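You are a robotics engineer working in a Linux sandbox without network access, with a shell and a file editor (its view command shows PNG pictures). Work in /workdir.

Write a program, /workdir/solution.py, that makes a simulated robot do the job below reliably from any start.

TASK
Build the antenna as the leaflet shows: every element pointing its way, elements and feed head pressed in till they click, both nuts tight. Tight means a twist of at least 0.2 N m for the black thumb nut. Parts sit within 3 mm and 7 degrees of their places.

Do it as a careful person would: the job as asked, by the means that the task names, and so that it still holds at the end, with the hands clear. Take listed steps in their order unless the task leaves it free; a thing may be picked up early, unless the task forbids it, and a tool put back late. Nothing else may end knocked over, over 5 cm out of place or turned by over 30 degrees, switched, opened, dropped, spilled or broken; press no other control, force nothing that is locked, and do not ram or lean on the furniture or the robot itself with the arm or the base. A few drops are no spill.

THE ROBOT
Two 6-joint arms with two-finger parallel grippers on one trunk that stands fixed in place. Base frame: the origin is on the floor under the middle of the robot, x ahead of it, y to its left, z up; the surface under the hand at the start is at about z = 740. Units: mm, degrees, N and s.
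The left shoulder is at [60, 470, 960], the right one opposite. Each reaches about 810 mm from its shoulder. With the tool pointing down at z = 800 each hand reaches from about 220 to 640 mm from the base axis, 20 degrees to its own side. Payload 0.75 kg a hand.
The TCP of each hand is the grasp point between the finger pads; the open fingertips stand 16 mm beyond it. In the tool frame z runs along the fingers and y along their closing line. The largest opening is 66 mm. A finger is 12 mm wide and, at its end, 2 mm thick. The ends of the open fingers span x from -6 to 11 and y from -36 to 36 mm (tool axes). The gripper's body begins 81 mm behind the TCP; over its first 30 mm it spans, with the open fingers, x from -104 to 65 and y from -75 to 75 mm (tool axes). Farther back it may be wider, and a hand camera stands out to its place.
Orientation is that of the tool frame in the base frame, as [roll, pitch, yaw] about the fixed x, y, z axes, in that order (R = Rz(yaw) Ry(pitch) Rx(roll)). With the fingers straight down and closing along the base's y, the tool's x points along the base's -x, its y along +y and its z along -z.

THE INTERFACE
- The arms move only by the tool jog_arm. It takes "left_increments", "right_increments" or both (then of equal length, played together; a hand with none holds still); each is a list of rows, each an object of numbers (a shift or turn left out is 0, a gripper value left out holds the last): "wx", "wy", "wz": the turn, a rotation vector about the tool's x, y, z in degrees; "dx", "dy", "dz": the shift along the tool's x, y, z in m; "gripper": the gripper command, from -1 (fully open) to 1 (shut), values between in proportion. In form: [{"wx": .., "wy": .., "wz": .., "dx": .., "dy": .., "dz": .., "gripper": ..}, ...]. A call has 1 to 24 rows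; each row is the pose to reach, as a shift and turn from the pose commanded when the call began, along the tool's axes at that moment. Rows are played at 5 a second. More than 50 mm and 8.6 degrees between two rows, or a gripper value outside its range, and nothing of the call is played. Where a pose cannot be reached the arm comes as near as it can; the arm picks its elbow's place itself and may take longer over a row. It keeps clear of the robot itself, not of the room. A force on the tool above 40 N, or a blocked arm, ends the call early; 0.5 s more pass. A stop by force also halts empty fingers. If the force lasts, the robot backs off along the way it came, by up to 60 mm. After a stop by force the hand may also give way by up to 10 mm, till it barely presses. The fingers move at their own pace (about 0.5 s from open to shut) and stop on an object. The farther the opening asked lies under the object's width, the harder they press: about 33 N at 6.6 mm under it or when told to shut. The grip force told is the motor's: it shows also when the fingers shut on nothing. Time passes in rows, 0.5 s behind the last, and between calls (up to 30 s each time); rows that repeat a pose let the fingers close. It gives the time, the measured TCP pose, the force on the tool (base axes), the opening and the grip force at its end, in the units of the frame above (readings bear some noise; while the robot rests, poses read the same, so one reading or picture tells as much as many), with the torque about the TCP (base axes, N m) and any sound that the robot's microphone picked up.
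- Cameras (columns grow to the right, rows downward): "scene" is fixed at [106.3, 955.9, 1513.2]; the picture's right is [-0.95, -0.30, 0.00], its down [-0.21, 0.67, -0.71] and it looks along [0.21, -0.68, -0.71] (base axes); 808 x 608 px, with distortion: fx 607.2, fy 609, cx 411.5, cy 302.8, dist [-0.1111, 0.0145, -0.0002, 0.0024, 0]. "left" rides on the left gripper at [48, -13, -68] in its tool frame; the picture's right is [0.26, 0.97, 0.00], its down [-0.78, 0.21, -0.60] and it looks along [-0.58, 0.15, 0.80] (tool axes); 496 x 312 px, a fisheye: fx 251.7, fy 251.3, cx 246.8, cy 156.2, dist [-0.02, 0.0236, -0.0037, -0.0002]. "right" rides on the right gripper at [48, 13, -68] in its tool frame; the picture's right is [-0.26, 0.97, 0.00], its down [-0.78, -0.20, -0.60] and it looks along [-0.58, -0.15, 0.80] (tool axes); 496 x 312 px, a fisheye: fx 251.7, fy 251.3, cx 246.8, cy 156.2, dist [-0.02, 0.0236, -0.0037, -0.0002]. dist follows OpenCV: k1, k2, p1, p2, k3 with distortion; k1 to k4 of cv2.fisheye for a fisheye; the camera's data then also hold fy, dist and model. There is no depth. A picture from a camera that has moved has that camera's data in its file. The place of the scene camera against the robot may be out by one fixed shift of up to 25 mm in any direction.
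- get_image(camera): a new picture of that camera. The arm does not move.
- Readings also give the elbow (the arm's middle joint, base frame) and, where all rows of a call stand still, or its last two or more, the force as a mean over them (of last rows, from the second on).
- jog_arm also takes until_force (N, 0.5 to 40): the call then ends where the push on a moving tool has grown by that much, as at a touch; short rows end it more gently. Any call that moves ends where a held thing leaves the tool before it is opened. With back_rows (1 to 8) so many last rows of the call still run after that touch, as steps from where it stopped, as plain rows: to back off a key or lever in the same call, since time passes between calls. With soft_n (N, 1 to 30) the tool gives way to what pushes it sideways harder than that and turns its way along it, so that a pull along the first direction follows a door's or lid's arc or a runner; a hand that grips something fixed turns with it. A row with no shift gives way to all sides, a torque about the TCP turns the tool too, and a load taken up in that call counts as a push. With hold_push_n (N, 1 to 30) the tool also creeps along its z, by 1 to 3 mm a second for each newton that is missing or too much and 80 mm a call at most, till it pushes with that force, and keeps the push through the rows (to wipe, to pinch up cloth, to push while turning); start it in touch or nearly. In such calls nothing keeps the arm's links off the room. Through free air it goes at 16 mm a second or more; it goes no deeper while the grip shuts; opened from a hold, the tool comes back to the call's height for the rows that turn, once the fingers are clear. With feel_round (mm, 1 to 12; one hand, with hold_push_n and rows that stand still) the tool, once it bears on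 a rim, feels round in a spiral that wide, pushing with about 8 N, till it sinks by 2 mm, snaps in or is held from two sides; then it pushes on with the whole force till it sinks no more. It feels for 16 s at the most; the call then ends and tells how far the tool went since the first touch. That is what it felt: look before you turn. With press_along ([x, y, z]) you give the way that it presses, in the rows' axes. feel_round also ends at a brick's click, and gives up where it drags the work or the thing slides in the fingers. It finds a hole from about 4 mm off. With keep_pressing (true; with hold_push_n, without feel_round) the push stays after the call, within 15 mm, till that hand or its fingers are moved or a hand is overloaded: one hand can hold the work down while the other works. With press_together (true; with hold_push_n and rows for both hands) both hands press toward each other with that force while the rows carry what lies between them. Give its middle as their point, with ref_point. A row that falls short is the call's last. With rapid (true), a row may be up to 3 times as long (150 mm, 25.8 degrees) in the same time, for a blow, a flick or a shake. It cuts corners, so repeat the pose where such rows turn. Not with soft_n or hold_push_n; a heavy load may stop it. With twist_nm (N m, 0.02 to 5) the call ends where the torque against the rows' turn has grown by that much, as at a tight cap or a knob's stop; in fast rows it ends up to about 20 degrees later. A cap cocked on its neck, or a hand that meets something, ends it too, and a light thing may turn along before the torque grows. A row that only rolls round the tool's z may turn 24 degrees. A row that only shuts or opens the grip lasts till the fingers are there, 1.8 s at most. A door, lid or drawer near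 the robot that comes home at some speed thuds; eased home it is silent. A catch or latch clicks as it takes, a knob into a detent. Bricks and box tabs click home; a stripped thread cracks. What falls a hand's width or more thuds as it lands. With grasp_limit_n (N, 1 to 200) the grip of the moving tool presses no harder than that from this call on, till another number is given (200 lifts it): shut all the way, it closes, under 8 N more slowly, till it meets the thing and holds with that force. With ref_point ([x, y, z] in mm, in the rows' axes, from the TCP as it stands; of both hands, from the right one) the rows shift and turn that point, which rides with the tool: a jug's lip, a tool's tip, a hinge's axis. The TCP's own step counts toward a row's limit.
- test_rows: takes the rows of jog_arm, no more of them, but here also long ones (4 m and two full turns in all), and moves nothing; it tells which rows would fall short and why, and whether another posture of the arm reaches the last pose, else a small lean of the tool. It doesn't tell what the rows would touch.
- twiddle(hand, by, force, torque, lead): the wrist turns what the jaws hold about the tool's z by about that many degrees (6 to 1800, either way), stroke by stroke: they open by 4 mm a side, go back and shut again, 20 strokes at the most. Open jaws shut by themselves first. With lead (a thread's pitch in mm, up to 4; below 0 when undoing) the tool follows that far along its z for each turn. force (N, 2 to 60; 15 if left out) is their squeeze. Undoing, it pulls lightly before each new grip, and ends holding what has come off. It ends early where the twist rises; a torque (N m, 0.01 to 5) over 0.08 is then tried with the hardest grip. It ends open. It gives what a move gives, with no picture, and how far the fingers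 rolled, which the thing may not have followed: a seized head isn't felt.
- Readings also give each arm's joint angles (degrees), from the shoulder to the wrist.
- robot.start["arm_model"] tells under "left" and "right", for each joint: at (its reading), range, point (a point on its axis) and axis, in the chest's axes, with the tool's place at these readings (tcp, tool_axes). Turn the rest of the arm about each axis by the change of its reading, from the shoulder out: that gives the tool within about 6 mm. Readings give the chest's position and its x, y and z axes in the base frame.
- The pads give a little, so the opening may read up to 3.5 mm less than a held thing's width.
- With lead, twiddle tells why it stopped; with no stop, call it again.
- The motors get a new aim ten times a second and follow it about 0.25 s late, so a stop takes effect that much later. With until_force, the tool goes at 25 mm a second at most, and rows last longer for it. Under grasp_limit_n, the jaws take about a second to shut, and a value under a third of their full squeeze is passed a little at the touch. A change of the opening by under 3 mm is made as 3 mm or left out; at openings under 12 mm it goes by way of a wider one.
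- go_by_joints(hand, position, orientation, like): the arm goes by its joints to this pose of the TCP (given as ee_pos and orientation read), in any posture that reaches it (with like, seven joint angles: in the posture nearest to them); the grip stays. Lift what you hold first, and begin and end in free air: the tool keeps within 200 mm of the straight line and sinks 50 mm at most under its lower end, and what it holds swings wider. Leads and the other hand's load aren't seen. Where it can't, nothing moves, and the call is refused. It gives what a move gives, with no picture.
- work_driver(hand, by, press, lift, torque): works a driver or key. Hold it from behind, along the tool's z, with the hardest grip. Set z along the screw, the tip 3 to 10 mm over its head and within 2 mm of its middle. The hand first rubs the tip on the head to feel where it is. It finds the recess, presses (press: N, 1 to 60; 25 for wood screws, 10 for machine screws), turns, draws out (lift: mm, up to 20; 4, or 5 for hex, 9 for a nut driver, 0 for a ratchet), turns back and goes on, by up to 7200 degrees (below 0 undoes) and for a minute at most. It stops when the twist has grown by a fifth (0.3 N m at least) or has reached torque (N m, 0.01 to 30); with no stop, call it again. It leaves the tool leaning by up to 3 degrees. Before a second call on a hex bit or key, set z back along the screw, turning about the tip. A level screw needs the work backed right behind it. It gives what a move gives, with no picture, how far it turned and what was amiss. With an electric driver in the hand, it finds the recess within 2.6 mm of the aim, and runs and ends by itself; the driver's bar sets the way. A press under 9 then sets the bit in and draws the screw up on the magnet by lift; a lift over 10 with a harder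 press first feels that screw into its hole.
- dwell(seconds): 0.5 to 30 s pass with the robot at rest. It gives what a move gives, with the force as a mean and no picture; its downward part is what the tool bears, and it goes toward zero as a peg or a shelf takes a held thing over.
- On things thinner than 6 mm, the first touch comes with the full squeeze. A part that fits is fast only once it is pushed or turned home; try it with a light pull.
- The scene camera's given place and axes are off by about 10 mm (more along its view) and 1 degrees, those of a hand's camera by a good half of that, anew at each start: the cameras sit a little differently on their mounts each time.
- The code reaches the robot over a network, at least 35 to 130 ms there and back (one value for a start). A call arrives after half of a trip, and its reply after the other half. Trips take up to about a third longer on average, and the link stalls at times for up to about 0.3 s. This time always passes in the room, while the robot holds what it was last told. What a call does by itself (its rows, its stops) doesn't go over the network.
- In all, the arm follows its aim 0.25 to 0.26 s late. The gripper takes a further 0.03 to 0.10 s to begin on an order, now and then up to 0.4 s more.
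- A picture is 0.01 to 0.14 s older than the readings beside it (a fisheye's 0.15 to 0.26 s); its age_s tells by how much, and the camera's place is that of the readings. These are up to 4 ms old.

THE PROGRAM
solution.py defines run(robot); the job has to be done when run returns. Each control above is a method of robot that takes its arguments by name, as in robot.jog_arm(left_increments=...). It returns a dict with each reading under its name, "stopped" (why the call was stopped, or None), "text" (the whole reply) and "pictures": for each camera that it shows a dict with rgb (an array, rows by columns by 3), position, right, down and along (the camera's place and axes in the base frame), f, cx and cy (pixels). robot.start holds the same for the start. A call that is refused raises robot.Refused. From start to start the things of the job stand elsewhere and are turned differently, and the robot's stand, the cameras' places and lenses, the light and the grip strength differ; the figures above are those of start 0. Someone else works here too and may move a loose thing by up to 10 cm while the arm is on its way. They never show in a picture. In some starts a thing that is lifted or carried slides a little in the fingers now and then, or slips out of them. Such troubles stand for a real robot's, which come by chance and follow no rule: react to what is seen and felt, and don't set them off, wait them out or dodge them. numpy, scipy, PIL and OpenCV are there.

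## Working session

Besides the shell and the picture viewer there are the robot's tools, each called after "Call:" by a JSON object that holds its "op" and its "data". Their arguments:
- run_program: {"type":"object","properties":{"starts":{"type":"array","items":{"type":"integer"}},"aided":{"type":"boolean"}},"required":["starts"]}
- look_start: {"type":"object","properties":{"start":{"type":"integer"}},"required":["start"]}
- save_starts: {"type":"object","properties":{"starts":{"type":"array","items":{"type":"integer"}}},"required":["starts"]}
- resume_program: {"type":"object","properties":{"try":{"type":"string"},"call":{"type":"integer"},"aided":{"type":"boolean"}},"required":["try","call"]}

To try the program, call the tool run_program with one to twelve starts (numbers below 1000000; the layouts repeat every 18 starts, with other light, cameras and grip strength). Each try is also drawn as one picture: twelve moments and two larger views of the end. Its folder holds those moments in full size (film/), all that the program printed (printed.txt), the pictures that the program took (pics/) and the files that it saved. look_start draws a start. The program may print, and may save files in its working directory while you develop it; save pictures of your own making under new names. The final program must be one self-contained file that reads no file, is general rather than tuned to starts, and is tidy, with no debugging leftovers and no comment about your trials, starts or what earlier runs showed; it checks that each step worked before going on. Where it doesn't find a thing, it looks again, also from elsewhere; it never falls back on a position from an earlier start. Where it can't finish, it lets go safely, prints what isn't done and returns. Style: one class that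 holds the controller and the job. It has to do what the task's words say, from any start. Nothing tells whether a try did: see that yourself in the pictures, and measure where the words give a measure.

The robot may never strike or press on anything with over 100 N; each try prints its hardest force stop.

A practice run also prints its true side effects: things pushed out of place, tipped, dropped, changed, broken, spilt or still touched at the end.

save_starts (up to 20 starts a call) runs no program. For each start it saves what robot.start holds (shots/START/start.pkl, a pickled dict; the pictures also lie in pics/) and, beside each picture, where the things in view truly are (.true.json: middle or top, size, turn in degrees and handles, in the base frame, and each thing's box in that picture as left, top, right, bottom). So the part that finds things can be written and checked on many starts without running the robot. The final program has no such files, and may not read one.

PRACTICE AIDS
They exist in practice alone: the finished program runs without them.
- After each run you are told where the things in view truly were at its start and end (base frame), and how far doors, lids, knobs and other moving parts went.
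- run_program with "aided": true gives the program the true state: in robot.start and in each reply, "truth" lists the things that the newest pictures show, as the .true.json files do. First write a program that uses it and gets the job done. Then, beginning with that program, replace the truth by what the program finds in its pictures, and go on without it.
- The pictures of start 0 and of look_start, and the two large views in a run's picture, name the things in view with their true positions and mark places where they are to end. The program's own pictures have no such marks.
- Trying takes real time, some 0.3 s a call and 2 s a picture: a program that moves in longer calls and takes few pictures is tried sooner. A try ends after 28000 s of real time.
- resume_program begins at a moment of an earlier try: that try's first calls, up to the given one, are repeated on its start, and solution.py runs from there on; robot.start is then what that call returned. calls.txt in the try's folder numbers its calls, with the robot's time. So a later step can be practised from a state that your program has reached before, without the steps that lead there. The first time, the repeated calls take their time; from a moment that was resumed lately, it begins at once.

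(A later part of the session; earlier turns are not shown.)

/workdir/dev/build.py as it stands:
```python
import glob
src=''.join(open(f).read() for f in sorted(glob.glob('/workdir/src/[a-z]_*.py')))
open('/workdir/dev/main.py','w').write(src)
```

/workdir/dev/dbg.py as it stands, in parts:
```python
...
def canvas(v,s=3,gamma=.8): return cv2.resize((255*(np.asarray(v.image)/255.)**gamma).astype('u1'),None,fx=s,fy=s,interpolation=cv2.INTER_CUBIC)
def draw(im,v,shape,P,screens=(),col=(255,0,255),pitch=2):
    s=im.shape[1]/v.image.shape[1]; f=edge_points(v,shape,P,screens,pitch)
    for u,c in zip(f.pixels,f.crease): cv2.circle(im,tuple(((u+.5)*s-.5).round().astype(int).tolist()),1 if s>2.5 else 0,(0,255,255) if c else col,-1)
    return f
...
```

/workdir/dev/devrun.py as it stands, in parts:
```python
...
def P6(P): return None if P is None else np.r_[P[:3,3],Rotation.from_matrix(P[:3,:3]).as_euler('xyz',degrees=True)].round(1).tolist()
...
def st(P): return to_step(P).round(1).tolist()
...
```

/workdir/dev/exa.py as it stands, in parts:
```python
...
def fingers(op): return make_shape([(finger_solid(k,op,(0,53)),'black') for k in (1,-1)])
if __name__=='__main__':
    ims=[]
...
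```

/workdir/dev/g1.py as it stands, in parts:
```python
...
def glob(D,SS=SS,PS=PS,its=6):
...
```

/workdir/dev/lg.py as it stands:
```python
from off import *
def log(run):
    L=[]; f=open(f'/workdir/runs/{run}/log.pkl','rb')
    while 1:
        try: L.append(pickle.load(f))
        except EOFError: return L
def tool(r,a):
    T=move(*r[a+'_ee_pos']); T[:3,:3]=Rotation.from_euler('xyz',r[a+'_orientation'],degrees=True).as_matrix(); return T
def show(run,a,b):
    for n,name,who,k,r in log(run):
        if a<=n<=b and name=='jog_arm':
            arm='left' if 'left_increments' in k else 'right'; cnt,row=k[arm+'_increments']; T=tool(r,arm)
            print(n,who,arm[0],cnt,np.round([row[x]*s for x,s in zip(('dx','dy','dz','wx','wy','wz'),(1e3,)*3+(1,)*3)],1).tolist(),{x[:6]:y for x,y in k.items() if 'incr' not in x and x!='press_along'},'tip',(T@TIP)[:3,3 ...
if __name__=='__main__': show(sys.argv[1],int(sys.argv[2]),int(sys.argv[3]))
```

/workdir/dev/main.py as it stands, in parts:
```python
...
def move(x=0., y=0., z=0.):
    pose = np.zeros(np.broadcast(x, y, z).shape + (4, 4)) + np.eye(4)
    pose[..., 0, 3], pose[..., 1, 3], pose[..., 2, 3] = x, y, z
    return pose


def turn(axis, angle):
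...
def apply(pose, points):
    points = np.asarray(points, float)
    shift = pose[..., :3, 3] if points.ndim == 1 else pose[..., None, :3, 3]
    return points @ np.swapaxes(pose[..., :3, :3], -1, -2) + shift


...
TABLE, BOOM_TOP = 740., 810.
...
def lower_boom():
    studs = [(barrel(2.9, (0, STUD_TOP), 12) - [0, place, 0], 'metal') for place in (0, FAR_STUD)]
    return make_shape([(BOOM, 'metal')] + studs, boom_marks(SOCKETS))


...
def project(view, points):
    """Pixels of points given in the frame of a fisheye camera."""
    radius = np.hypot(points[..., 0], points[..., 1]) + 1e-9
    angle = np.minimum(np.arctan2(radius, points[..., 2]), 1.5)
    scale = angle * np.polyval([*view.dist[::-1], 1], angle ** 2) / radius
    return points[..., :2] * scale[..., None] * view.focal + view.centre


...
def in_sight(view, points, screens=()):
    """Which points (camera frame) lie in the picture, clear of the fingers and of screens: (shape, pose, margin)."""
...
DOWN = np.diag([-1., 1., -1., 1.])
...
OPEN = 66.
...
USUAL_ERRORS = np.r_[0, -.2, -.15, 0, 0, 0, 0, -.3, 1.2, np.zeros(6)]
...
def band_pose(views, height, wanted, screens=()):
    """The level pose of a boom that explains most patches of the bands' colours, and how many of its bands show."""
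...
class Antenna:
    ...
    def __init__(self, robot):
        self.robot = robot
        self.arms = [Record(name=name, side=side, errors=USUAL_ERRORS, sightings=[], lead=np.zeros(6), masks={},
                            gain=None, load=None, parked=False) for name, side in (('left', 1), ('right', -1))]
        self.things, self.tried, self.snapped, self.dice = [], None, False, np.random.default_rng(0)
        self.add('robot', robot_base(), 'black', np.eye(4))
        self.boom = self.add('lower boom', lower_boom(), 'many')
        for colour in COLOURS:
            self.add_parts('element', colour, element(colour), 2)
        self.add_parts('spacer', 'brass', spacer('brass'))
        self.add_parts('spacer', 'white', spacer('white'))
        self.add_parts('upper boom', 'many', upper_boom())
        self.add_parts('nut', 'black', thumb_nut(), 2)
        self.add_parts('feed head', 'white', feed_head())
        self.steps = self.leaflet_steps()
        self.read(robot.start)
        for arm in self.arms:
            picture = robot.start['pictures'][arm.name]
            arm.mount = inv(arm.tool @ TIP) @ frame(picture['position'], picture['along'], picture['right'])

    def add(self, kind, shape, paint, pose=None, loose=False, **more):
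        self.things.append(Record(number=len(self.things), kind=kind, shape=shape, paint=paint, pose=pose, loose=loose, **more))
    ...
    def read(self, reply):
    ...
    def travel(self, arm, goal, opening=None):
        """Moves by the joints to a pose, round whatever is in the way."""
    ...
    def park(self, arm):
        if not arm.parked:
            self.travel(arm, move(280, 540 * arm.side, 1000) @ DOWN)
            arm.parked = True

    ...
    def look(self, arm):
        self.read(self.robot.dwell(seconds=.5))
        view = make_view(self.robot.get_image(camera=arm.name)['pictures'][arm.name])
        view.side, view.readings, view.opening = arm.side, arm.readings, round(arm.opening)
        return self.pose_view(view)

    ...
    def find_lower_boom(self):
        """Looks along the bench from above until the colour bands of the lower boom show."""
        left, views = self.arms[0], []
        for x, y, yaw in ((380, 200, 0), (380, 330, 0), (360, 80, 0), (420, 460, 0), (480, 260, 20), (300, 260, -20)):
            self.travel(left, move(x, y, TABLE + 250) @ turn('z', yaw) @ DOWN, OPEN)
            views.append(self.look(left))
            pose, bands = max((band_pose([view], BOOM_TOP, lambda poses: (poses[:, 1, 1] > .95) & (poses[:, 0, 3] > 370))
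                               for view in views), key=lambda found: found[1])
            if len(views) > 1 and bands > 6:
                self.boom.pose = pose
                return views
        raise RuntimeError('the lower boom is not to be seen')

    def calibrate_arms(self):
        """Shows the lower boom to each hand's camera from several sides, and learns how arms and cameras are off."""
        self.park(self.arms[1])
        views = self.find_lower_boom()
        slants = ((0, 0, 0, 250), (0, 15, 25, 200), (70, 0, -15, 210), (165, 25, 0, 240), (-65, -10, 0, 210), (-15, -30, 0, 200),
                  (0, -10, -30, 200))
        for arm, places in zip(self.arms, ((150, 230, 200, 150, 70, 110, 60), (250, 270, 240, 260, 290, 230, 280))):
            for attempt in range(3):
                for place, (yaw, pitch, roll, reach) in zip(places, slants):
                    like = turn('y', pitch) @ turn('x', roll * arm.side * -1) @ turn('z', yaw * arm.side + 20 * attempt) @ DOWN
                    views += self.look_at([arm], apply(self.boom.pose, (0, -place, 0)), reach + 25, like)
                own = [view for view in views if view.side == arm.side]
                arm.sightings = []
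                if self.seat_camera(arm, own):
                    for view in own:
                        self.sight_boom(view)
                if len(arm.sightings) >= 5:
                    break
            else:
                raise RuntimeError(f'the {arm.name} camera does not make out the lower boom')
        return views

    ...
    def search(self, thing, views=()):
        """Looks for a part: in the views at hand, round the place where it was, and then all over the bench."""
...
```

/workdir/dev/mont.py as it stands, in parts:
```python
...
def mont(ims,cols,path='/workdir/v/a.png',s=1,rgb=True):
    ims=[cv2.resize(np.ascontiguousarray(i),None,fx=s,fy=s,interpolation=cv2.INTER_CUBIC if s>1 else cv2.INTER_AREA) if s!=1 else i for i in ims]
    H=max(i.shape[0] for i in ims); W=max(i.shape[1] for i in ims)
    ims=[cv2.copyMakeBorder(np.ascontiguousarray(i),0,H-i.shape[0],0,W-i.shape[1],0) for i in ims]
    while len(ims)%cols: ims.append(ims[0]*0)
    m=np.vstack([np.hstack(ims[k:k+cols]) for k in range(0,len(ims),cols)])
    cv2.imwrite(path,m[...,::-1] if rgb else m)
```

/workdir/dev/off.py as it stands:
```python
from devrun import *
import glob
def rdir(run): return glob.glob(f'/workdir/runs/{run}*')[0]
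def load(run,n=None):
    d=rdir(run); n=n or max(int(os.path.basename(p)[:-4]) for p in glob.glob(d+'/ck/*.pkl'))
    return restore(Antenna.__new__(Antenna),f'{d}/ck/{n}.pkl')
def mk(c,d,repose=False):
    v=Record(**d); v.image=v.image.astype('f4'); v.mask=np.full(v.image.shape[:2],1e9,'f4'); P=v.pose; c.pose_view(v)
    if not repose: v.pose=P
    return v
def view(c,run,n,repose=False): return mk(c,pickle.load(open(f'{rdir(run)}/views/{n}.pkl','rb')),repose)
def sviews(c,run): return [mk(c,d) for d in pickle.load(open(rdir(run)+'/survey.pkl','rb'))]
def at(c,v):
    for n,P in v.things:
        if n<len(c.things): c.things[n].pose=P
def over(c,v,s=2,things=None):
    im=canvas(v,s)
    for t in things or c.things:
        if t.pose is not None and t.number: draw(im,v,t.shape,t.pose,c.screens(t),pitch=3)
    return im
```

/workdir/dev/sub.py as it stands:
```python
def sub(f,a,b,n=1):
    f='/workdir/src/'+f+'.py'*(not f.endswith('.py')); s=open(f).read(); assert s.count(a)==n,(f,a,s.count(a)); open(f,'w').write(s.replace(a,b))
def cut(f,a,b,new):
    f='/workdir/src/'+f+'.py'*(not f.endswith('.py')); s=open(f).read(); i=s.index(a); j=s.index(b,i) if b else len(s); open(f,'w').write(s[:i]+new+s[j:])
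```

```bash
cd /workdir/dev; export OMP_NUM_THREADS=1 OPENBLAS_NUM_THREADS=1; sed -n 20,32p ../runs/035_start47/notes.txt | cut -c1-200; python3 lg.py 035_start47 166 182 | cut -c1-200; python3 zm.py t19 035_start47 37 38 39 40; cat ../runs/035_start49/notes.txt | head; ls ../runs/035_start49 ../runs/035_start49/views | head -80 | tr '\n' ' '
```

```text
  relocated True [321.6, -338.4, 749.3, -90.0, 2.4, 179.3]
  relocate white feed head19 [454.7, -107.2, 751.1, 90.0, 0.0, 129.7]
  v37 confirm True [1.3, -0.1, 0.2, 0.0, 1.4, 0.0] head -0.1 flat 0.66/42 free 0.76 last 0.67/42
  v38 confirm True [-0.9, -0.4, -0.1, -0.0, -0.4, 0.0] head -0.4 flat 0.62/101 free 0.64 last 0.63/59
!! the right hand missed the white feed head
  relocate white feed head19 [454.6, -106.8, 750.6, 90.0, 0.0, 130.6]
  search white feed head19 ...
  search white feed head19 [443.4, -88.2, 751.1, 90.0, -0.0, -1.9]
  v40 confirm False [21.4, 0.5, 3.6, 0.0, -132.4, -0.0] head 0.1 flat 0.49/38 free 0.60 last 0.67/73
  v41 confirm False [-0.8, -0.5, -0.2, 180.0, -0.0, 0.1] head -0.4 flat 0.66/55 free 0.65 last 0.66/55
!! the white feed head cannot be brought to its place
 #188 route red element3 24.6 r w8 p[32.0, 3.7, -0.0] z[0.26, 0.97, -0.0] y[0.0, -0.0, -1.0] l w18 p[0.0, 0.0, 0.0] z[0.71, 0.0, -0.71] y[0.0, -1.0, 0.0] 
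  v42 confirm True [0.5, 0.1, 1.0, -0.0, 0.1, -0.1] head 0.5 flat 0.80/89 free 0.81 last 0.80/89
166 follow r 24 [10.9, -18.3, -5.1, -14.4, 13.3, 149.7] {} tip [415.3, -138.1, 829.6] J [44.2, 25.4, 98.7, -5.4, 41.3, 102.3] F [1, 3, -2] 66.1 
167 follow r 17 [6.6, 3.2, 62.4, 5.2, 6.0, 67.9] {} tip [436.2, -118.7, 789.7] J [40.8, 33.0, 95.0, 8.6, 35.7, 156.8] F [-2, -2, 1] 66.1 
170 follow r 4 [-1.6, 0.8, 20.5, -0.2, -0.0, 1.1] {} tip [439.1, -115.4, 769.3] J [41.1, 36.1, 94.0, 8.2, 33.6, 158.2] F [-4, -4, 2] 29.0 
171 follow r 5 [-0.1, 0.1, 18.7, 0.1, 0.2, -0.5] {} tip [442.9, -109.2, 752.0] J [41.3, 39.1, 92.4, 8.9, 31.9, 157.0] F [-3, -3, 3] 29.0 
172 follow r 2 [-3.6, 1.2, 1.4, 0.0, -0.4, 0.2] {} tip [442.9, -109.1, 751.5] J [41.2, 39.2, 92.4, 9.3, 31.9, 156.6] F [1, 1, 2] 29.0 
173 follow r 2 [-1.9, 0.3, 0.6, 0.0, -0.2, 0.1] {} tip [442.9, -110.1, 750.9] J [41.2, 39.2, 92.5, 8.8, 31.8, 157.2] F [1, 2, 2] 29.0 
174 set_fingers r 3 [0.0, 0.0, 0.0, 0.0, 0.0, 0.0] {} tip [442.1, -110.7, 750.2] J [41.1, 39.2, 92.6, 9.2, 31.9, 156.7] F [0, 2, 2] 0.0 
175 set_fingers r 3 [0.0, 0.0, 0.0, 0.0, 0.0, 0.0] {} tip [443.4, -112.1, 749.5] J [41.0, 39.3, 92.6, 9.0, 31.9, 157.2] F [0, 0, 1] 16.9 
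176 follow r 5 [9.4, 1.8, -53.8, -0.4, 1.3, -0.0] {} tip [437.3, -119.7, 786.5] J [40.6, 33.6, 94.6, 8.7, 36.0, 157.1] F [5, 4, -3] 16.9 
177 follow r 24 [14.4, -42.0, -135.1, -2.3, -16.6, -136.8] {} tip [386.7, -127.0, 918.6] J [51.3, 16.1, 95.0, -14.1, 54.7, 46.1] F [4, 4, -1] 65.7 
178 follow r 24 [9.4, 6.8, 52.8, 21.9, 3.7, -141.9] {} tip [405.2, -120.0, 889.4] J [58.2, 19.8, 102.4, -43.4, 45.7, -67.0] F [1, 1, 2] 65.7 
179 follow r 17 [-48.0, 2.5, 40.0, 4.4, 5.2, -80.5] {} tip [392.6, -94.1, 831.3] J [61.0, 26.2, 107.6, -60.6, 35.5, -126.7] F [0, 1, 2] 65.7 
182 follow r 24 [39.4, 66.2, -26.9, -23.1, -14.8, 145.3] {} tip [425.5, -113.0, 892.0] J [54.0, 29.1, 81.4, -25.7, 63.8, -21.8] F [-5, -5, -1] 65.7 
!! the left camera does not make out the lower boom
!! the lower boom is not to be seen
!! Not done: red element, orange element, yellow element, green element, blue element, purple element, brass spacer, white spacer, many upper boom, black nut, black nut, red element, orange element, yellow element, green element, blue element, purple element, white feed head
../runs/035_start49: calls.txt film film.png log.pkl notes.txt pics printed.txt solution.py views  ../runs/035_start49/views: 1.pkl 10.pkl 11.pkl 12.pkl 13.pkl 14.pkl 15.pkl 16.pkl 17.pkl 18.pkl 19.pkl 2.pkl 20.pkl 21.pkl 22.pkl 23.pkl 24.pkl 25.pkl 26.pkl 27.pkl 28.pkl 29.pkl 3.pkl 4.pkl 5.pkl 6.pkl 7.pkl 8.pkl 9.pkl Traceback (most recent call last):
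  File "/workdir/dev/zm.py", line 20, in <module>
    zoom(items)
    ~~~~^^^^^^^
  File "/workdir/dev/zm.py", line 7, in zoom
    if refit: r=fit([v],t.shape,P,[2,.5,1.2,1,3,1],c.screens(t),(8,5,3,2,1.5),about=v.arms[v.side<0][0]); P=r.pose
                ~~~^^^^^^^^^^^^^^^^^^^^^^^^^^^^^^^^^^^^^^^^^^^^^^^^^^^^^^^^^^^^^^^^^^^^^^^^^^^^^^^^^^^^^
  File "/workdir/dev/main.py", line 410, in fit
    pose, local = guess if start is None else start, np.eye(4) if about is None else inv(about) @ guess
                                                                                     ~~~~~~~~~~~^~~~~~~
ValueError: matmul: Input operand 1 does not have enough dimensions (has 0, gufunc core with signature (n?,k),(k,m?)->(n?,m?) requires 1)
```

View /workdir/v/a.png

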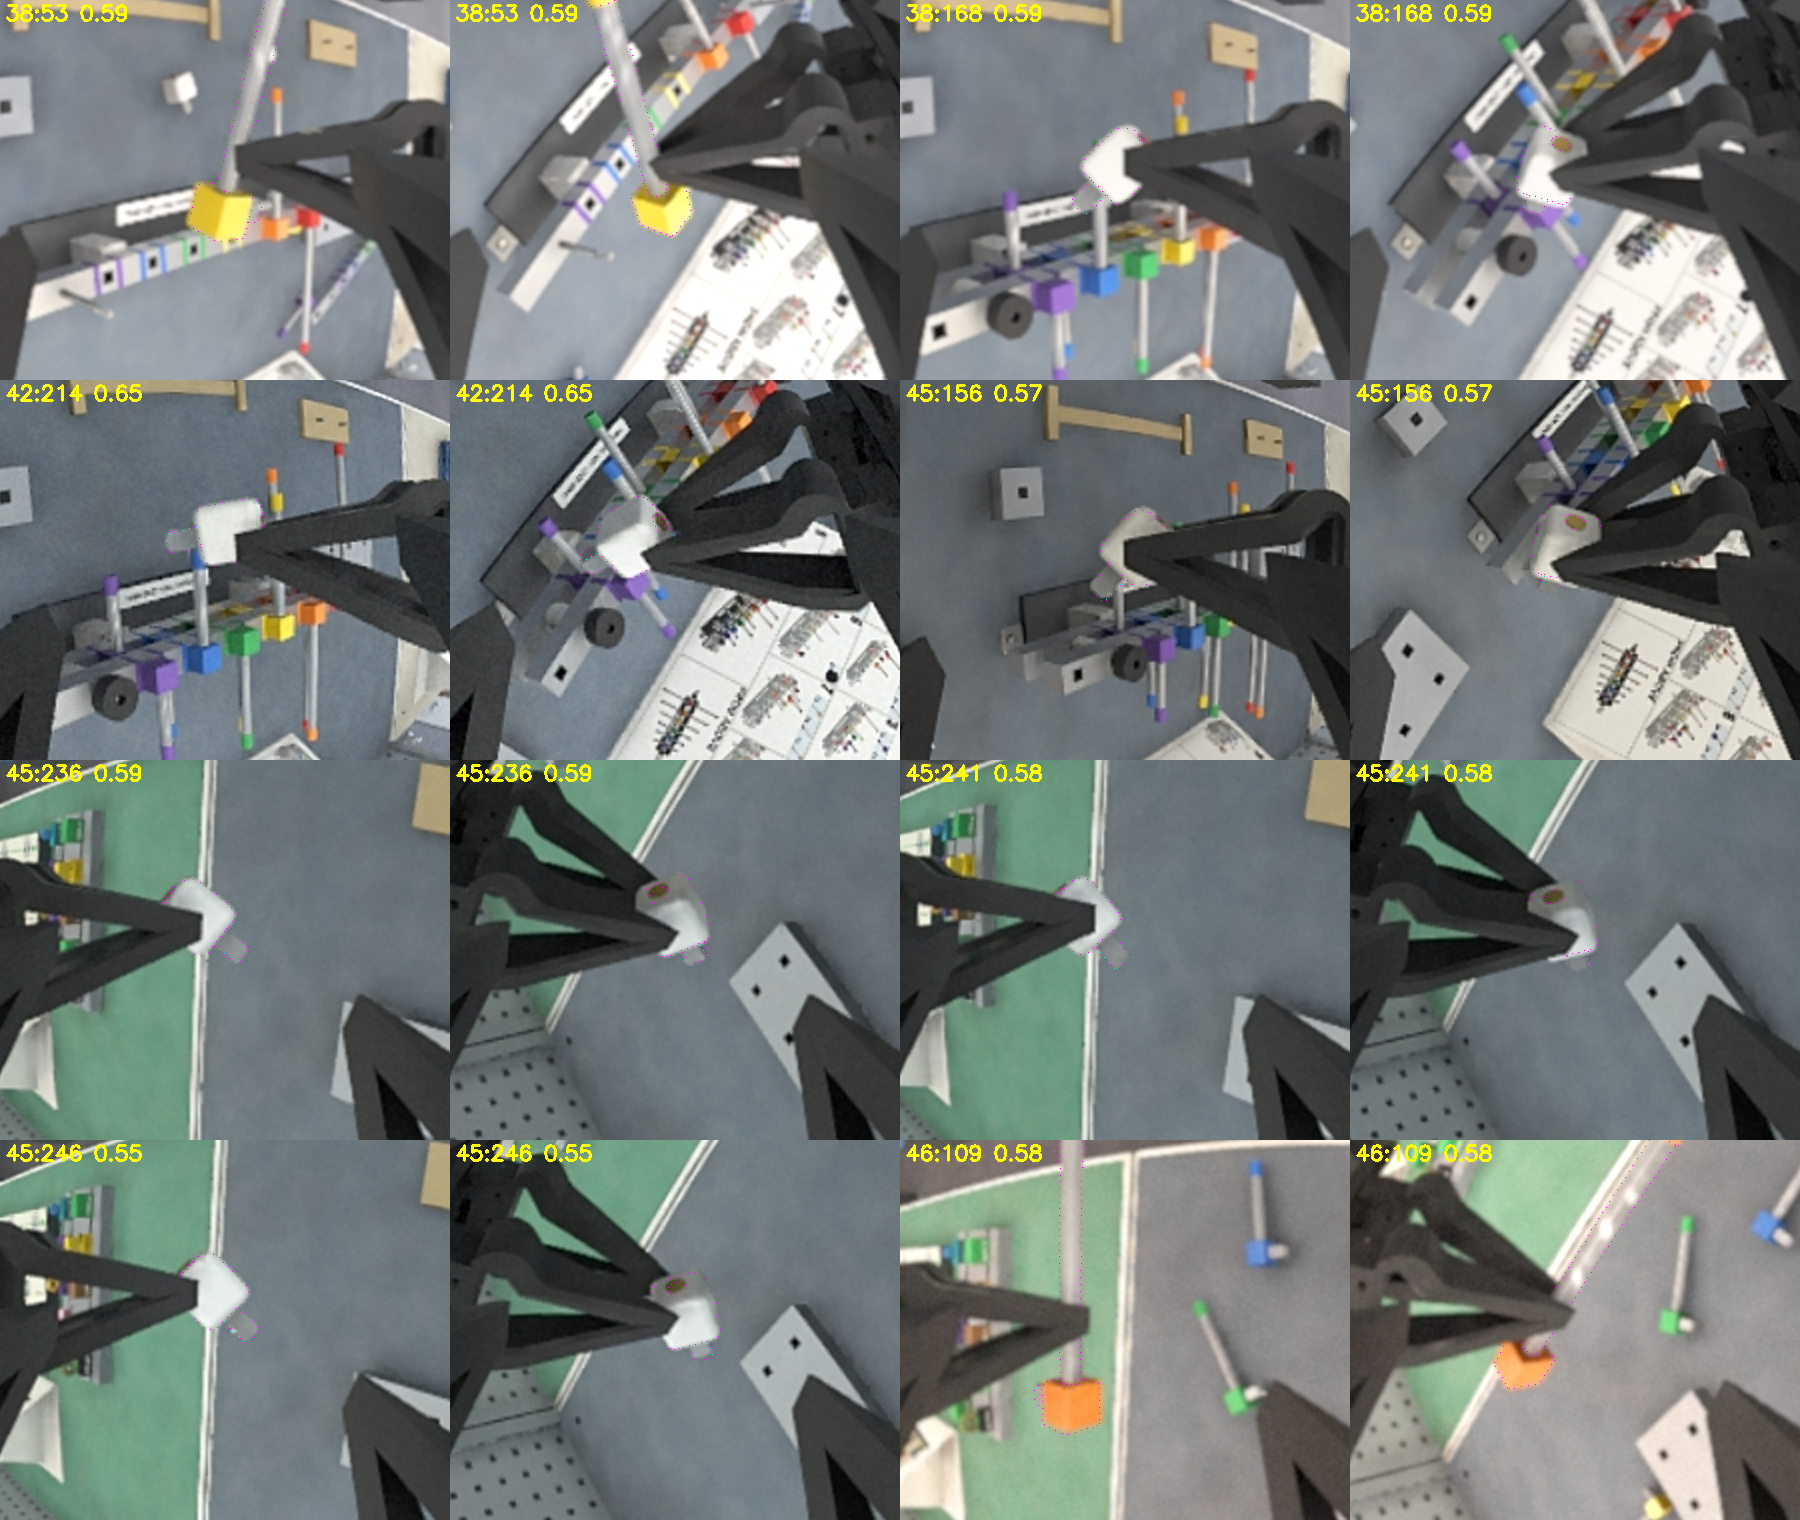

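```bash
cd /workdir/dev; export OMP_NUM_THREADS=1 OPENBLAS_NUM_THREADS=1; cat > s49.py <<'E'
from off import *
run='035_start49'
D=[pickle.load(open(f'{rdir(run)}/views/{n}.pkl','rb')) for n in range(1,30)]
ims=[]
for n in (1,2,3,4,5,6,24,25,26):
    d=D[n-1]; v=Record(**d); v.image=v.image.astype('f4'); v.mask=np.full(v.image.shape[:2],1e9,'f4'); im=canvas(v,1.2)
    P=dict(d['things'])[1]
    if P is not None: draw(im,v,lower_boom(),P,[],pitch=3)
    cv2.putText(im,str(n),(5,20),0,.7,(255,255,0),2); ims.append(im)
mont(ims,3)
for n in (1,2,3,10,17,23,24,29): print(n,P6(dict(D[n-1]['things'])[1]),st(inv(D[0]['mount'])@D[n-1]['mount']))
E
python3 s49.py
```

```text
1 None [-0.0, 0.0, 0.0, -0.0, 0.0, -0.0]
2 None [-0.0, 0.0, 0.0, -0.0, 0.0, -0.0]
3 [371.6, 523.9, 810.0, 0.0, 0.0, -6.9] [-0.0, 0.0, 0.0, -0.0, 0.0, -0.0]
10 [332.6, 513.1, 810.0, 0.0, 0.0, 3.0] [3.4, -6.5, -5.9, -0.0, -0.0, -0.3]
17 [341.7, 501.3, 810.0, 0.0, 0.0, 1.1] [4.6, -6.2, -1.4, -0.0, -0.0, -0.3]
23 [341.7, 501.3, 810.0, 0.0, 0.0, 1.1] [4.6, -6.2, -1.4, -0.0, -0.0, -0.3]
24 [348.0, 498.7, 810.0, 0.0, 0.0, 0.8] [2.1, -6.9, -2.3, -0.0, -0.0, -0.3]
29 [348.0, 498.7, 810.0, 0.0, 0.0, 0.8] [2.1, -6.9, -2.3, -0.0, -0.0, -0.3]
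```

View /workdir/v/a.png

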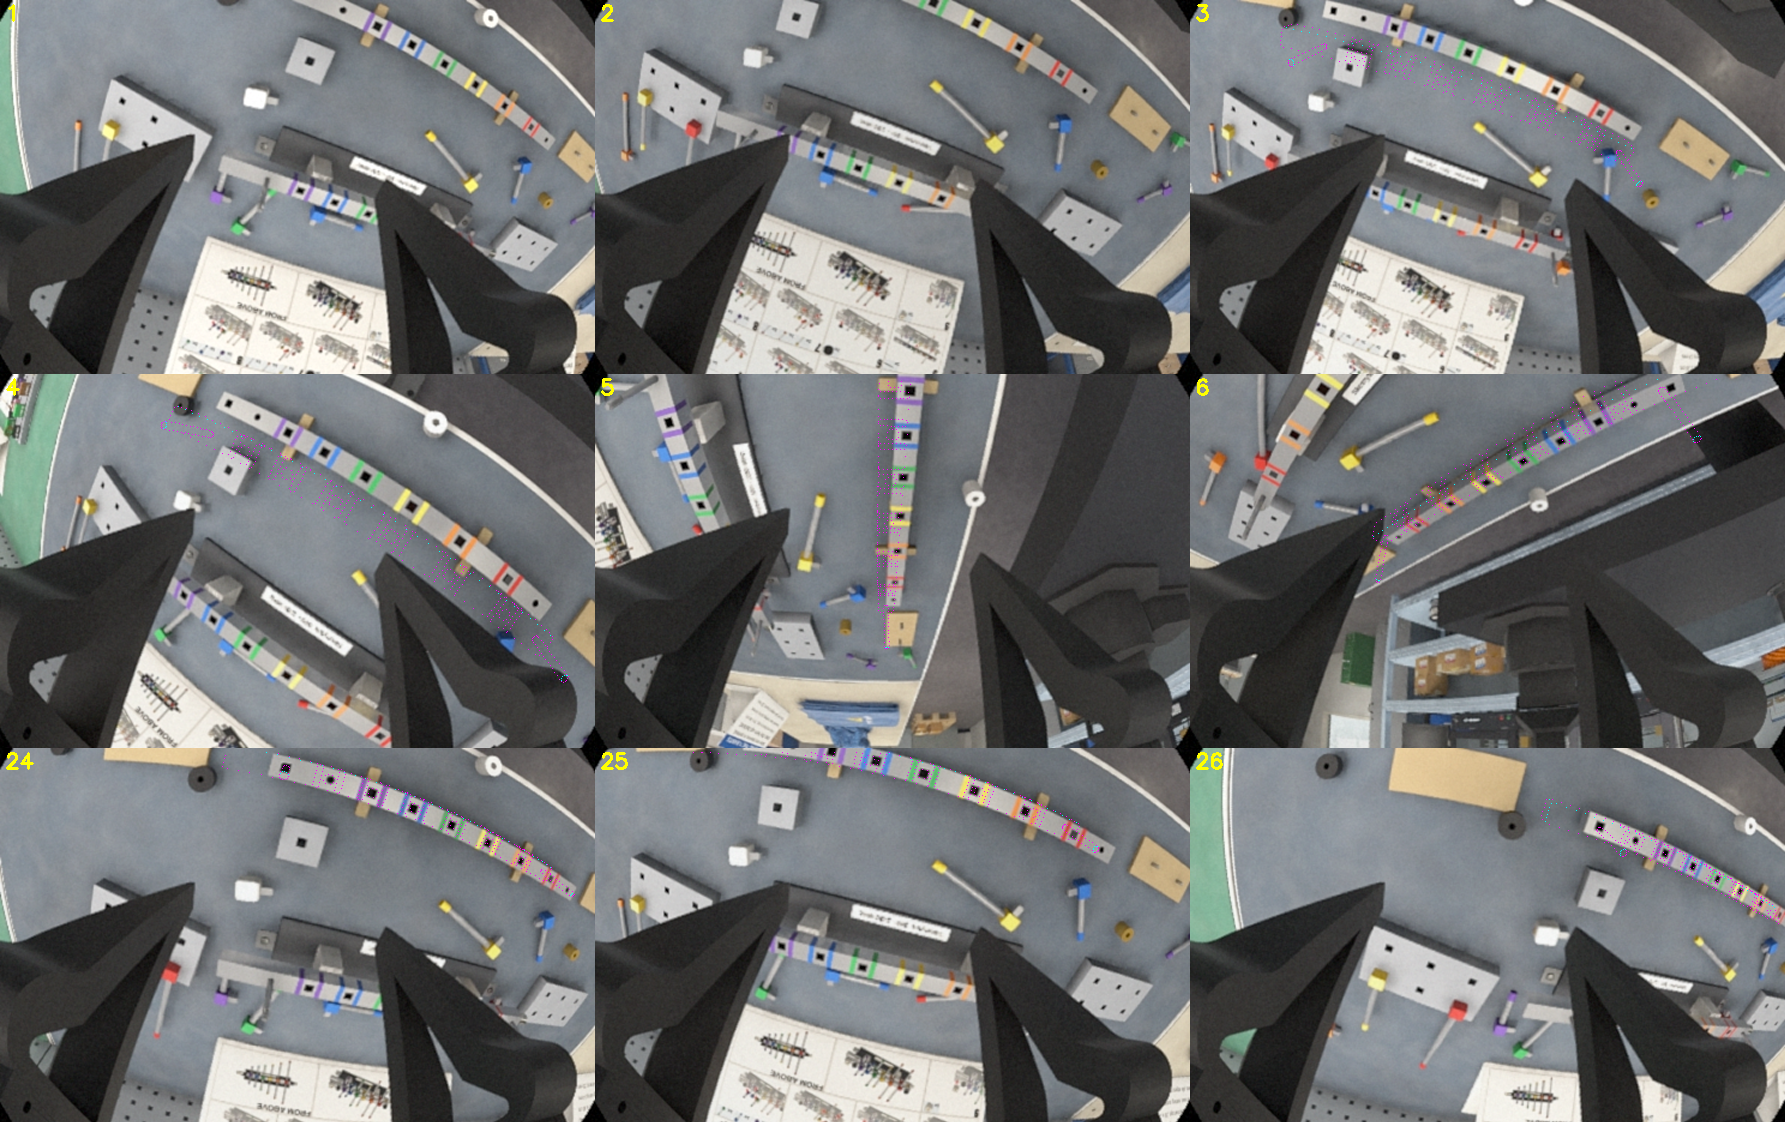

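```bash
cd /workdir/dev; export OMP_NUM_THREADS=1 OPENBLAS_NUM_THREADS=1; cat > s49.py <<'E'
from off import *
import re
seen=set()
for d in sorted(glob.glob('/workdir/runs/03[1-5]_*')):
    run=d.split('/')[-1]; k=int(run.split('start')[1])
    if k in seen or not os.path.exists(d+'/views/2.pkl'): continue
    seen.add(k); m=re.search(r'^\[([-\d.]+), ([-\d.]+), 810.0, 0.0, -?0.0, ([-\d.]+)',open(d+'/notes.txt').read(),re.M)
    T=[float(x) for x in m.groups()] if m else [520,350,0]; out=[]
    for n in (1,2):
        v=Record(**pickle.load(open(f'{d}/views/{n}.pkl','rb'))); v.image=v.image.astype('f4'); v.mask=np.full(v.image.shape[:2],1e9,'f4')
        P,s=band_pose([v],BOOM_TOP,lambda p:(p[:,1,1]>.95)&(abs(p[:,0,3]-T[0])<45)); Q,q=band_pose([v],BOOM_TOP,lambda p:(p[:,1,1]>.95)&(abs(p[:,0,3]-T[0])>45))
        out.append('true %.1f %s false %.1f x%.0f'%(s,(P[:2,3]-T[:2]).round().tolist(),q,Q[0,3]))
    print(k,k%18,T,*out,sep=' | ')
E
python3 s49.py
```

```text
10 | 10 | [507.2, 513.8, 0.1] | true 4.5 [-15.0, 7.0] false 2.0 x336 | true 9.4 [-12.0, 2.0] false 0.0 x0
11 | 11 | [451.9, 259.6, -0.7] | true 10.9 [-11.0, 3.0] false 0.0 x0 | true 8.3 [-4.0, -6.0] false 2.4 x527
12 | 12 | [459.8, 460.6, -0.5] | true 11.3 [-33.0, 23.0] false 0.0 x0 | true 10.1 [-25.0, 20.0] false 0.0 x0
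13 | 13 | [506.9, 509.9, -0.2] | true 0.0 [-507.0, -510.0] false 7.0 x364 | true 7.0 [21.0, 8.0] false 2.0 x346
14 | 14 | [446.7, 460.8, -0.2] | true 9.7 [40.0, 2.0] false 0.0 x0 | true 11.2 [32.0, 8.0] false 1.4 x542
15 | 15 | [452.2, 263.4, 0.2] | true 10.4 [3.0, 5.0] false 0.0 x0 | true 8.3 [-2.0, 12.0] false 0.0 x0
16 | 16 | [499.9, 464.9, 0.0] | true 7.8 [-2.0, -3.0] false 0.0 x0 | true 8.3 [-0.0, -3.0] false 0.0 x0
17 | 17 | [500.0, 512.9, -0.1] | true 8.1 [9.0, -6.0] false 1.4 x329 | true 7.9 [5.0, -6.0] false 1.9 x328
4 | 4 | [440.3, 366.3, 0.3] | true 7.9 [5.0, -17.0] false 0.0 x0 | true 6.0 [19.0, -17.0] false 2.7 x488
9 | 9 | [455.5, 465.7, 0.0] | true 8.5 [-24.0, 6.0] false 0.0 x0 | true 8.4 [-23.0, -3.0] false 0.0 x0
18 | 0 | [450.4, 364.3, 0.2] | true 7.2 [-4.0, 5.0] false 1.6 x529 | true 9.1 [1.0, 8.0] false 2.0 x558
19 | 1 | [443.6, 468.2, 0.3] | true 7.2 [-18.0, -17.0] false 0.0 x0 | true 10.8 [-7.0, -15.0] false 2.7 x489
20 | 2 | [451.9, 361.6, -0.3] | true 11.7 [7.0, 9.0] false 1.9 x534 | true 10.4 [-3.0, 10.0] false 1.4 x600
21 | 3 | [451.7, 366.8, 0.1] | true 11.0 [-36.0, -11.0] false 1.8 x282 | true 7.0 [-16.0, -13.0] false 0.0 x0
22 | 4 | [440.4, 366.8, 0.4] | true 9.6 [19.0, -21.0] false 0.0 x0 | true 6.0 [17.0, -19.0] false 0.0 x0
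23 | 5 | [448.0, 363.9, 0.1] | true 6.6 [14.0, -7.0] false 0.0 x0 | true 7.9 [15.0, -10.0] false 0.0 x0
38 | 2 | [451.4, 361.7, -0.3] | true 6.6 [-16.0, 4.0] false 1.4 x521 | true 8.0 [-12.0, 9.0] false 3.5 x406
42 | 6 | [448.4, 366.3, 0.2] | true 10.1 [-10.0, -7.0] false 0.0 x0 | true 11.4 [-2.0, -7.0] false 0.0 x0
43 | 7 | [447.1, 261.8, -0.1] | true 11.5 [22.0, 2.0] false 0.0 x0 | true 9.3 [16.0, 10.0] false 1.7 x561
45 | 9 | [455.6, 465.0, -0.1] | true 8.7 [-23.0, -5.0] false 1.9 x633 | true 9.8 [-19.0, -5.0] false 0.0 x0
46 | 10 | [507.7, 513.8, 0.1] | true 4.8 [7.0, 13.0] false 0.0 x0 | true 7.1 [-26.0, 8.0] false 0.0 x0
47 | 11 | [451.6, 260.1, -0.7] | true 9.6 [-18.0, 0.0] false 0.0 x0 | true 7.6 [-6.0, -6.0] false 1.8 x532
48 | 12 | [459.9, 461.8, -0.3] | true 10.6 [-32.0, 16.0] false 0.0 x0 | true 11.1 [-29.0, 10.0] false 0.0 x0
49 | 13 | [520, 350, 0] | true 1.8 [40.0, 195.0] false 8.0 x372 | true 7.7 [16.0, 167.0] false 3.8 x350
50 | 14 | [446.7, 462.0, -0.0] | true 5.6 [31.0, 7.0] false 0.0 x0 | true 7.8 [18.0, 7.0] false 0.0 x0
51 | 15 | [452.9, 262.4, 0.1] | true 9.1 [11.0, 16.0] false 0.0 x0 | true 6.4 [6.0, 21.0] false 0.0 x0
52 | 16 | [499.8, 465.0, 0.1] | true 6.0 [5.0, -5.0] false 0.0 x0 | true 5.5 [-11.0, -5.0] false 0.0 x0
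53 | 17 | [500.6, 512.1, -0.3] | true 5.6 [7.0, 1.0] false 1.9 x321 | true 8.0 [4.0, -1.0] false 1.9 x322
```

```bash
cd /workdir/dev; export OMP_NUM_THREADS=1 OPENBLAS_NUM_THREADS=1; cat > ed.py <<'E'
from sub import *
cut('i_look','''        """Looks along the bench from above until''','''    def calibrate_arms''','''        """Looks along the bench from above until the colour bands of the lower boom show.
        Its stand is toward the back, while the upper boom, which looks much the same, may lie before it."""
        left, views, finds = self.arms[0], [], []
        for x, y, yaw in ((380, 200, 0), (380, 330, 0), (360, 80, 0), (420, 460, 0), (480, 260, 20), (300, 260, -20)):
            self.travel(left, move(x, y, TABLE + 250) @ turn('z', yaw) @ DOWN, OPEN)
            views.append(self.look(left))
            pose, bands = band_pose(views[-1:], BOOM_TOP, lambda poses: poses[:, 1, 1] > .95)
            finds.append((bands + min(0, pose[0, 3] - 420) / 15, pose))
            score, pose = max(finds, key=lambda find: find[0])
            if len(views) > 1 and score > 6:
                self.boom.pose = pose
                return views
        raise RuntimeError('the lower boom is not to be seen')

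''')
sub('i_look','''        self.park(self.arms[1])
        views = self.find_lower_boom()
''','''        for arm in self.arms:
            arm.errors, arm.sightings = USUAL_ERRORS, []
        self.park(self.arms[1])
        views = self.find_lower_boom()
''')
E
python3 ed.py && python3 build.py; cd ../runs; grep -n "spacer\|^\[" 035_start46/notes.txt | cut -c1-200 | head -20; echo; awk '/route brass/{f=1} f{print}' 035_start43/notes.txt | grep -v trace | cut -c1-200 | head -30
```

```text
1:[507.7, 513.8, 810.0, 0.0, 0.0, 0.1] [15, 7] ['rack', 'rack', 'holder', 'tray', 'tray', 'rest'] missing ['white feed head19']
155: #705 route brass spacer14 0.2 l w20 p[0.0, 0.0, -4.0] z[0.0, 0.0, -1.0] y[0.0, -1.0, 0.0] 
159: #718 route brass spacer14 0.1 l w20 p[0.2, 0.0, -3.9] z[0.0, 0.0, -1.0] y[0.0, -1.0, 0.0] 
172:== ck 754 step 6 brass spacer t=1452 real=1667 cpu=149 view=145
173:  search white spacer15 ...
174:  search white spacer15 [351.6, 332.1, 750.4, 90.0, 0.0, 98.3]
175: #900 route white spacer15 17.5 l w20 p[-0.2, -0.7, 0.7] z[-0.18, -0.68, 0.71] y[1.0, -0.3, -0.0] 
176: #900 route white spacer15 26.7 l w20 p[0.3, -0.9, 0.3] z[0.25, -0.93, 0.26] y[1.0, 0.3, -0.0] r w20 p[0.0, 0.0, -4.0] z[0.0, 0.0, -1.0] y[-0.3, 1.0, 0.0] l w20 p[-0.5, 1.9, 3.5] z[-0.13, 0.48, 0.
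178: #903 route white spacer15 0.2 l w20 p[0.0, 0.0, -4.0] z[0.0, 0.0, -1.0] y[0.5, 0.9, 0.0] 
180:  search white spacer15 ...
181:!! the white spacer is not to be found
182:  search white spacer15 ...
183:!! the white spacer is not to be found
184:  search white spacer15 ...
185:!! the white spacer is not to be found
186:  search white spacer15 ...
187:!! the white spacer is not to be found
188:  search white spacer15 ...
189:!! the white spacer is not to be found
190:  search white spacer15 ...

 #750 route brass spacer14 3.3 l w20 p[-0.9, -0.5, -3.9] z[-0.22, -0.13, -0.97] y[-0.5, 0.9, 0.0] 
  v120 confirm True [0.0, 0.7, -0.1, -0.0, -0.0, 0.0] head 0.1 flat 0.89/36 free 0.90 last 0.89/36
  v121 confirm True [0.0, -0.0, -0.0, 0.0, -0.0, 0.1] head 0.1 flat 0.83/71 free 0.86 last 0.77/35
  #761 grip left 18.2 moved [1.1, 0.6, 0.8, 0.1, 0.2, -0.1]
 #762 route brass spacer14 1.1 l w20 p[-0.4, -0.2, -3.5] z[-0.22, -0.13, -0.97] y[-0.5, 0.9, 0.0] 
   #763 jog_arm stopped in row 7 (left hand): the held thing left the tool
!! the left arm was stopped: stopped in row 7 (left hand): the held thing left the tool; the commanded pose is now the measured one
!! the brass spacer slipped out of the left hand
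  search brass spacer14 ...
!! the brass spacer is not to be found
  search brass spacer14 ...
!! the brass spacer is not to be found
  search brass spacer14 ...
!! the brass spacer is not to be found
  search brass spacer14 ...
!! the brass spacer is not to be found
  search brass spacer14 ...
!! the brass spacer is not to be found
  search brass spacer14 ...
!! the brass spacer is not to be found
  search brass spacer14 ...
!! the brass spacer is not to be found
  search brass spacer14 ...
!! the brass spacer is not to be found
  search brass spacer14 ...
!! the brass spacer is not to be found
  search brass spacer14 ...
!! the brass spacer is not to be found
  search brass spacer14 ...
!! the brass spacer is not to be found
```

```bash
cd /workdir/dev; export OMP_NUM_THREADS=1 OPENBLAS_NUM_THREADS=1; sed -n '1,14p;172,180p' ../runs/035_start46/notes.txt | cut -c1-200; ls ../runs/035_start46/views | wc -l; ls ../runs/035_start43/views | wc -l; cat > sp.py <<'E'
from off import *
def crops(run,ns,pt,R=40,S=3):
    c=load(run); out=[]
    for n in ns:
        v=view(c,run,n); a=apply(inv(v.pose),pt)
        if not in_sight(v,a[None])[0]: continue
        cx,cy=project(v,a); M=np.array([[S,0,-(cx-R)*S],[0,S,-(cy-R)*S]]); im=cv2.warpAffine(v.image,M,(2*R*S,2*R*S),flags=cv2.INTER_CUBIC).clip(0,255).astype('u1')
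        cv2.putText(im,f'{run[-2:]}:{n} d%.0f'%norm(a),(5,15),0,.5,(255,255,0),2); out.append(im)
    return out
if __name__=='__main__':
    mont(crops('035_start43',range(122,150),[317,413,754])[:7]+crops('035_start46',range(15,32),[344,332,750])[:7]+crops('035_start46',range(215,260),[388,362,750])[:7],7)
E
python3 sp.py
```

```text
[507.7, 513.8, 810.0, 0.0, 0.0, 0.1] [15, 7] ['rack', 'rack', 'holder', 'tray', 'tray', 'rest'] missing ['white feed head19']
== ck 188 survey t=331 real=491 cpu=57 view=58
  relocate green element8 [398.3, 467.2, 750.7, -90.0, 3.9, -53.4]
  v59 confirm True [-0.3, 0.6, -0.1, -0.0, 0.2, -0.1] head -0.2 flat 0.85/114 free 0.86 last 0.85/114
  v60 confirm True [0.1, -0.3, 0.1, -0.0, 0.0, 0.1] head -0.0 flat 0.84/251 free 0.85 last 0.88/137
  #198 grip left 6.5 moved [0.1, 0.1, 0.3, -0.2, 0.1, 0.2]
  relocated True [301.9, 478.7, 749.4, -90.0, 2.8, -22.9]
  relocate purple element12 [608.0, 483.7, 750.3, -90.0, 5.7, -35.3]
  v61 confirm True [0.0, -0.1, -0.1, 0.0, 0.2, -0.3] head 0.3 flat 0.83/105 free 0.84 last 0.84/105
  v62 confirm True [0.0, 0.2, -0.0, 0.0, 0.1, -0.4] head 0.5 flat 0.86/212 free 0.87 last 0.92/107
  #215 grip left 6.5 moved [1.4, -0.8, 0.5, 0.2, 0.1, 0.0]
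  relocated True [401.0, 331.7, 749.5, -90.0, 4.1, -134.9]
  relocate black nut17 [453.7, 317.3, 748.1, 0.0, -0.0, 0.1]
  v63 confirm True [0.1, -0.1, 0.4, -0.0, -0.0, -0.2] head 0.0 flat 0.68/36 free 0.69 last 0.68/36
== ck 754 step 6 brass spacer t=1452 real=1667 cpu=149 view=145
  search white spacer15 ...
  search white spacer15 [351.6, 332.1, 750.4, 90.0, 0.0, 98.3]
 #900 route white spacer15 17.5 l w20 p[-0.2, -0.7, 0.7] z[-0.18, -0.68, 0.71] y[1.0, -0.3, -0.0] 
 #900 route white spacer15 26.7 l w20 p[0.3, -0.9, 0.3] z[0.25, -0.93, 0.26] y[1.0, 0.3, -0.0] r w20 p[0.0, 0.0, -4.0] z[0.0, 0.0, -1.0] y[-0.3, 1.0, 0.0] l w20 p[-0.5, 1.9, 3.5] z[-0.13, 0.48, 0.87] 
  v192 confirm False [-0.1, -0.2, 0.0, -65.4, -74.9, -74.9] head 0.2 flat 0.81/40 free 0.79 last 0.81/40
 #903 route white spacer15 0.2 l w20 p[0.0, 0.0, -4.0] z[0.0, 0.0, -1.0] y[0.5, 0.9, 0.0] 
  v193 confirm True [-0.5, 0.1, -0.1, 0.0, 0.0, 0.1] head 0.2 flat 0.84/38 free 0.86 last 0.85/38
  search white spacer15 ...
286
213
```

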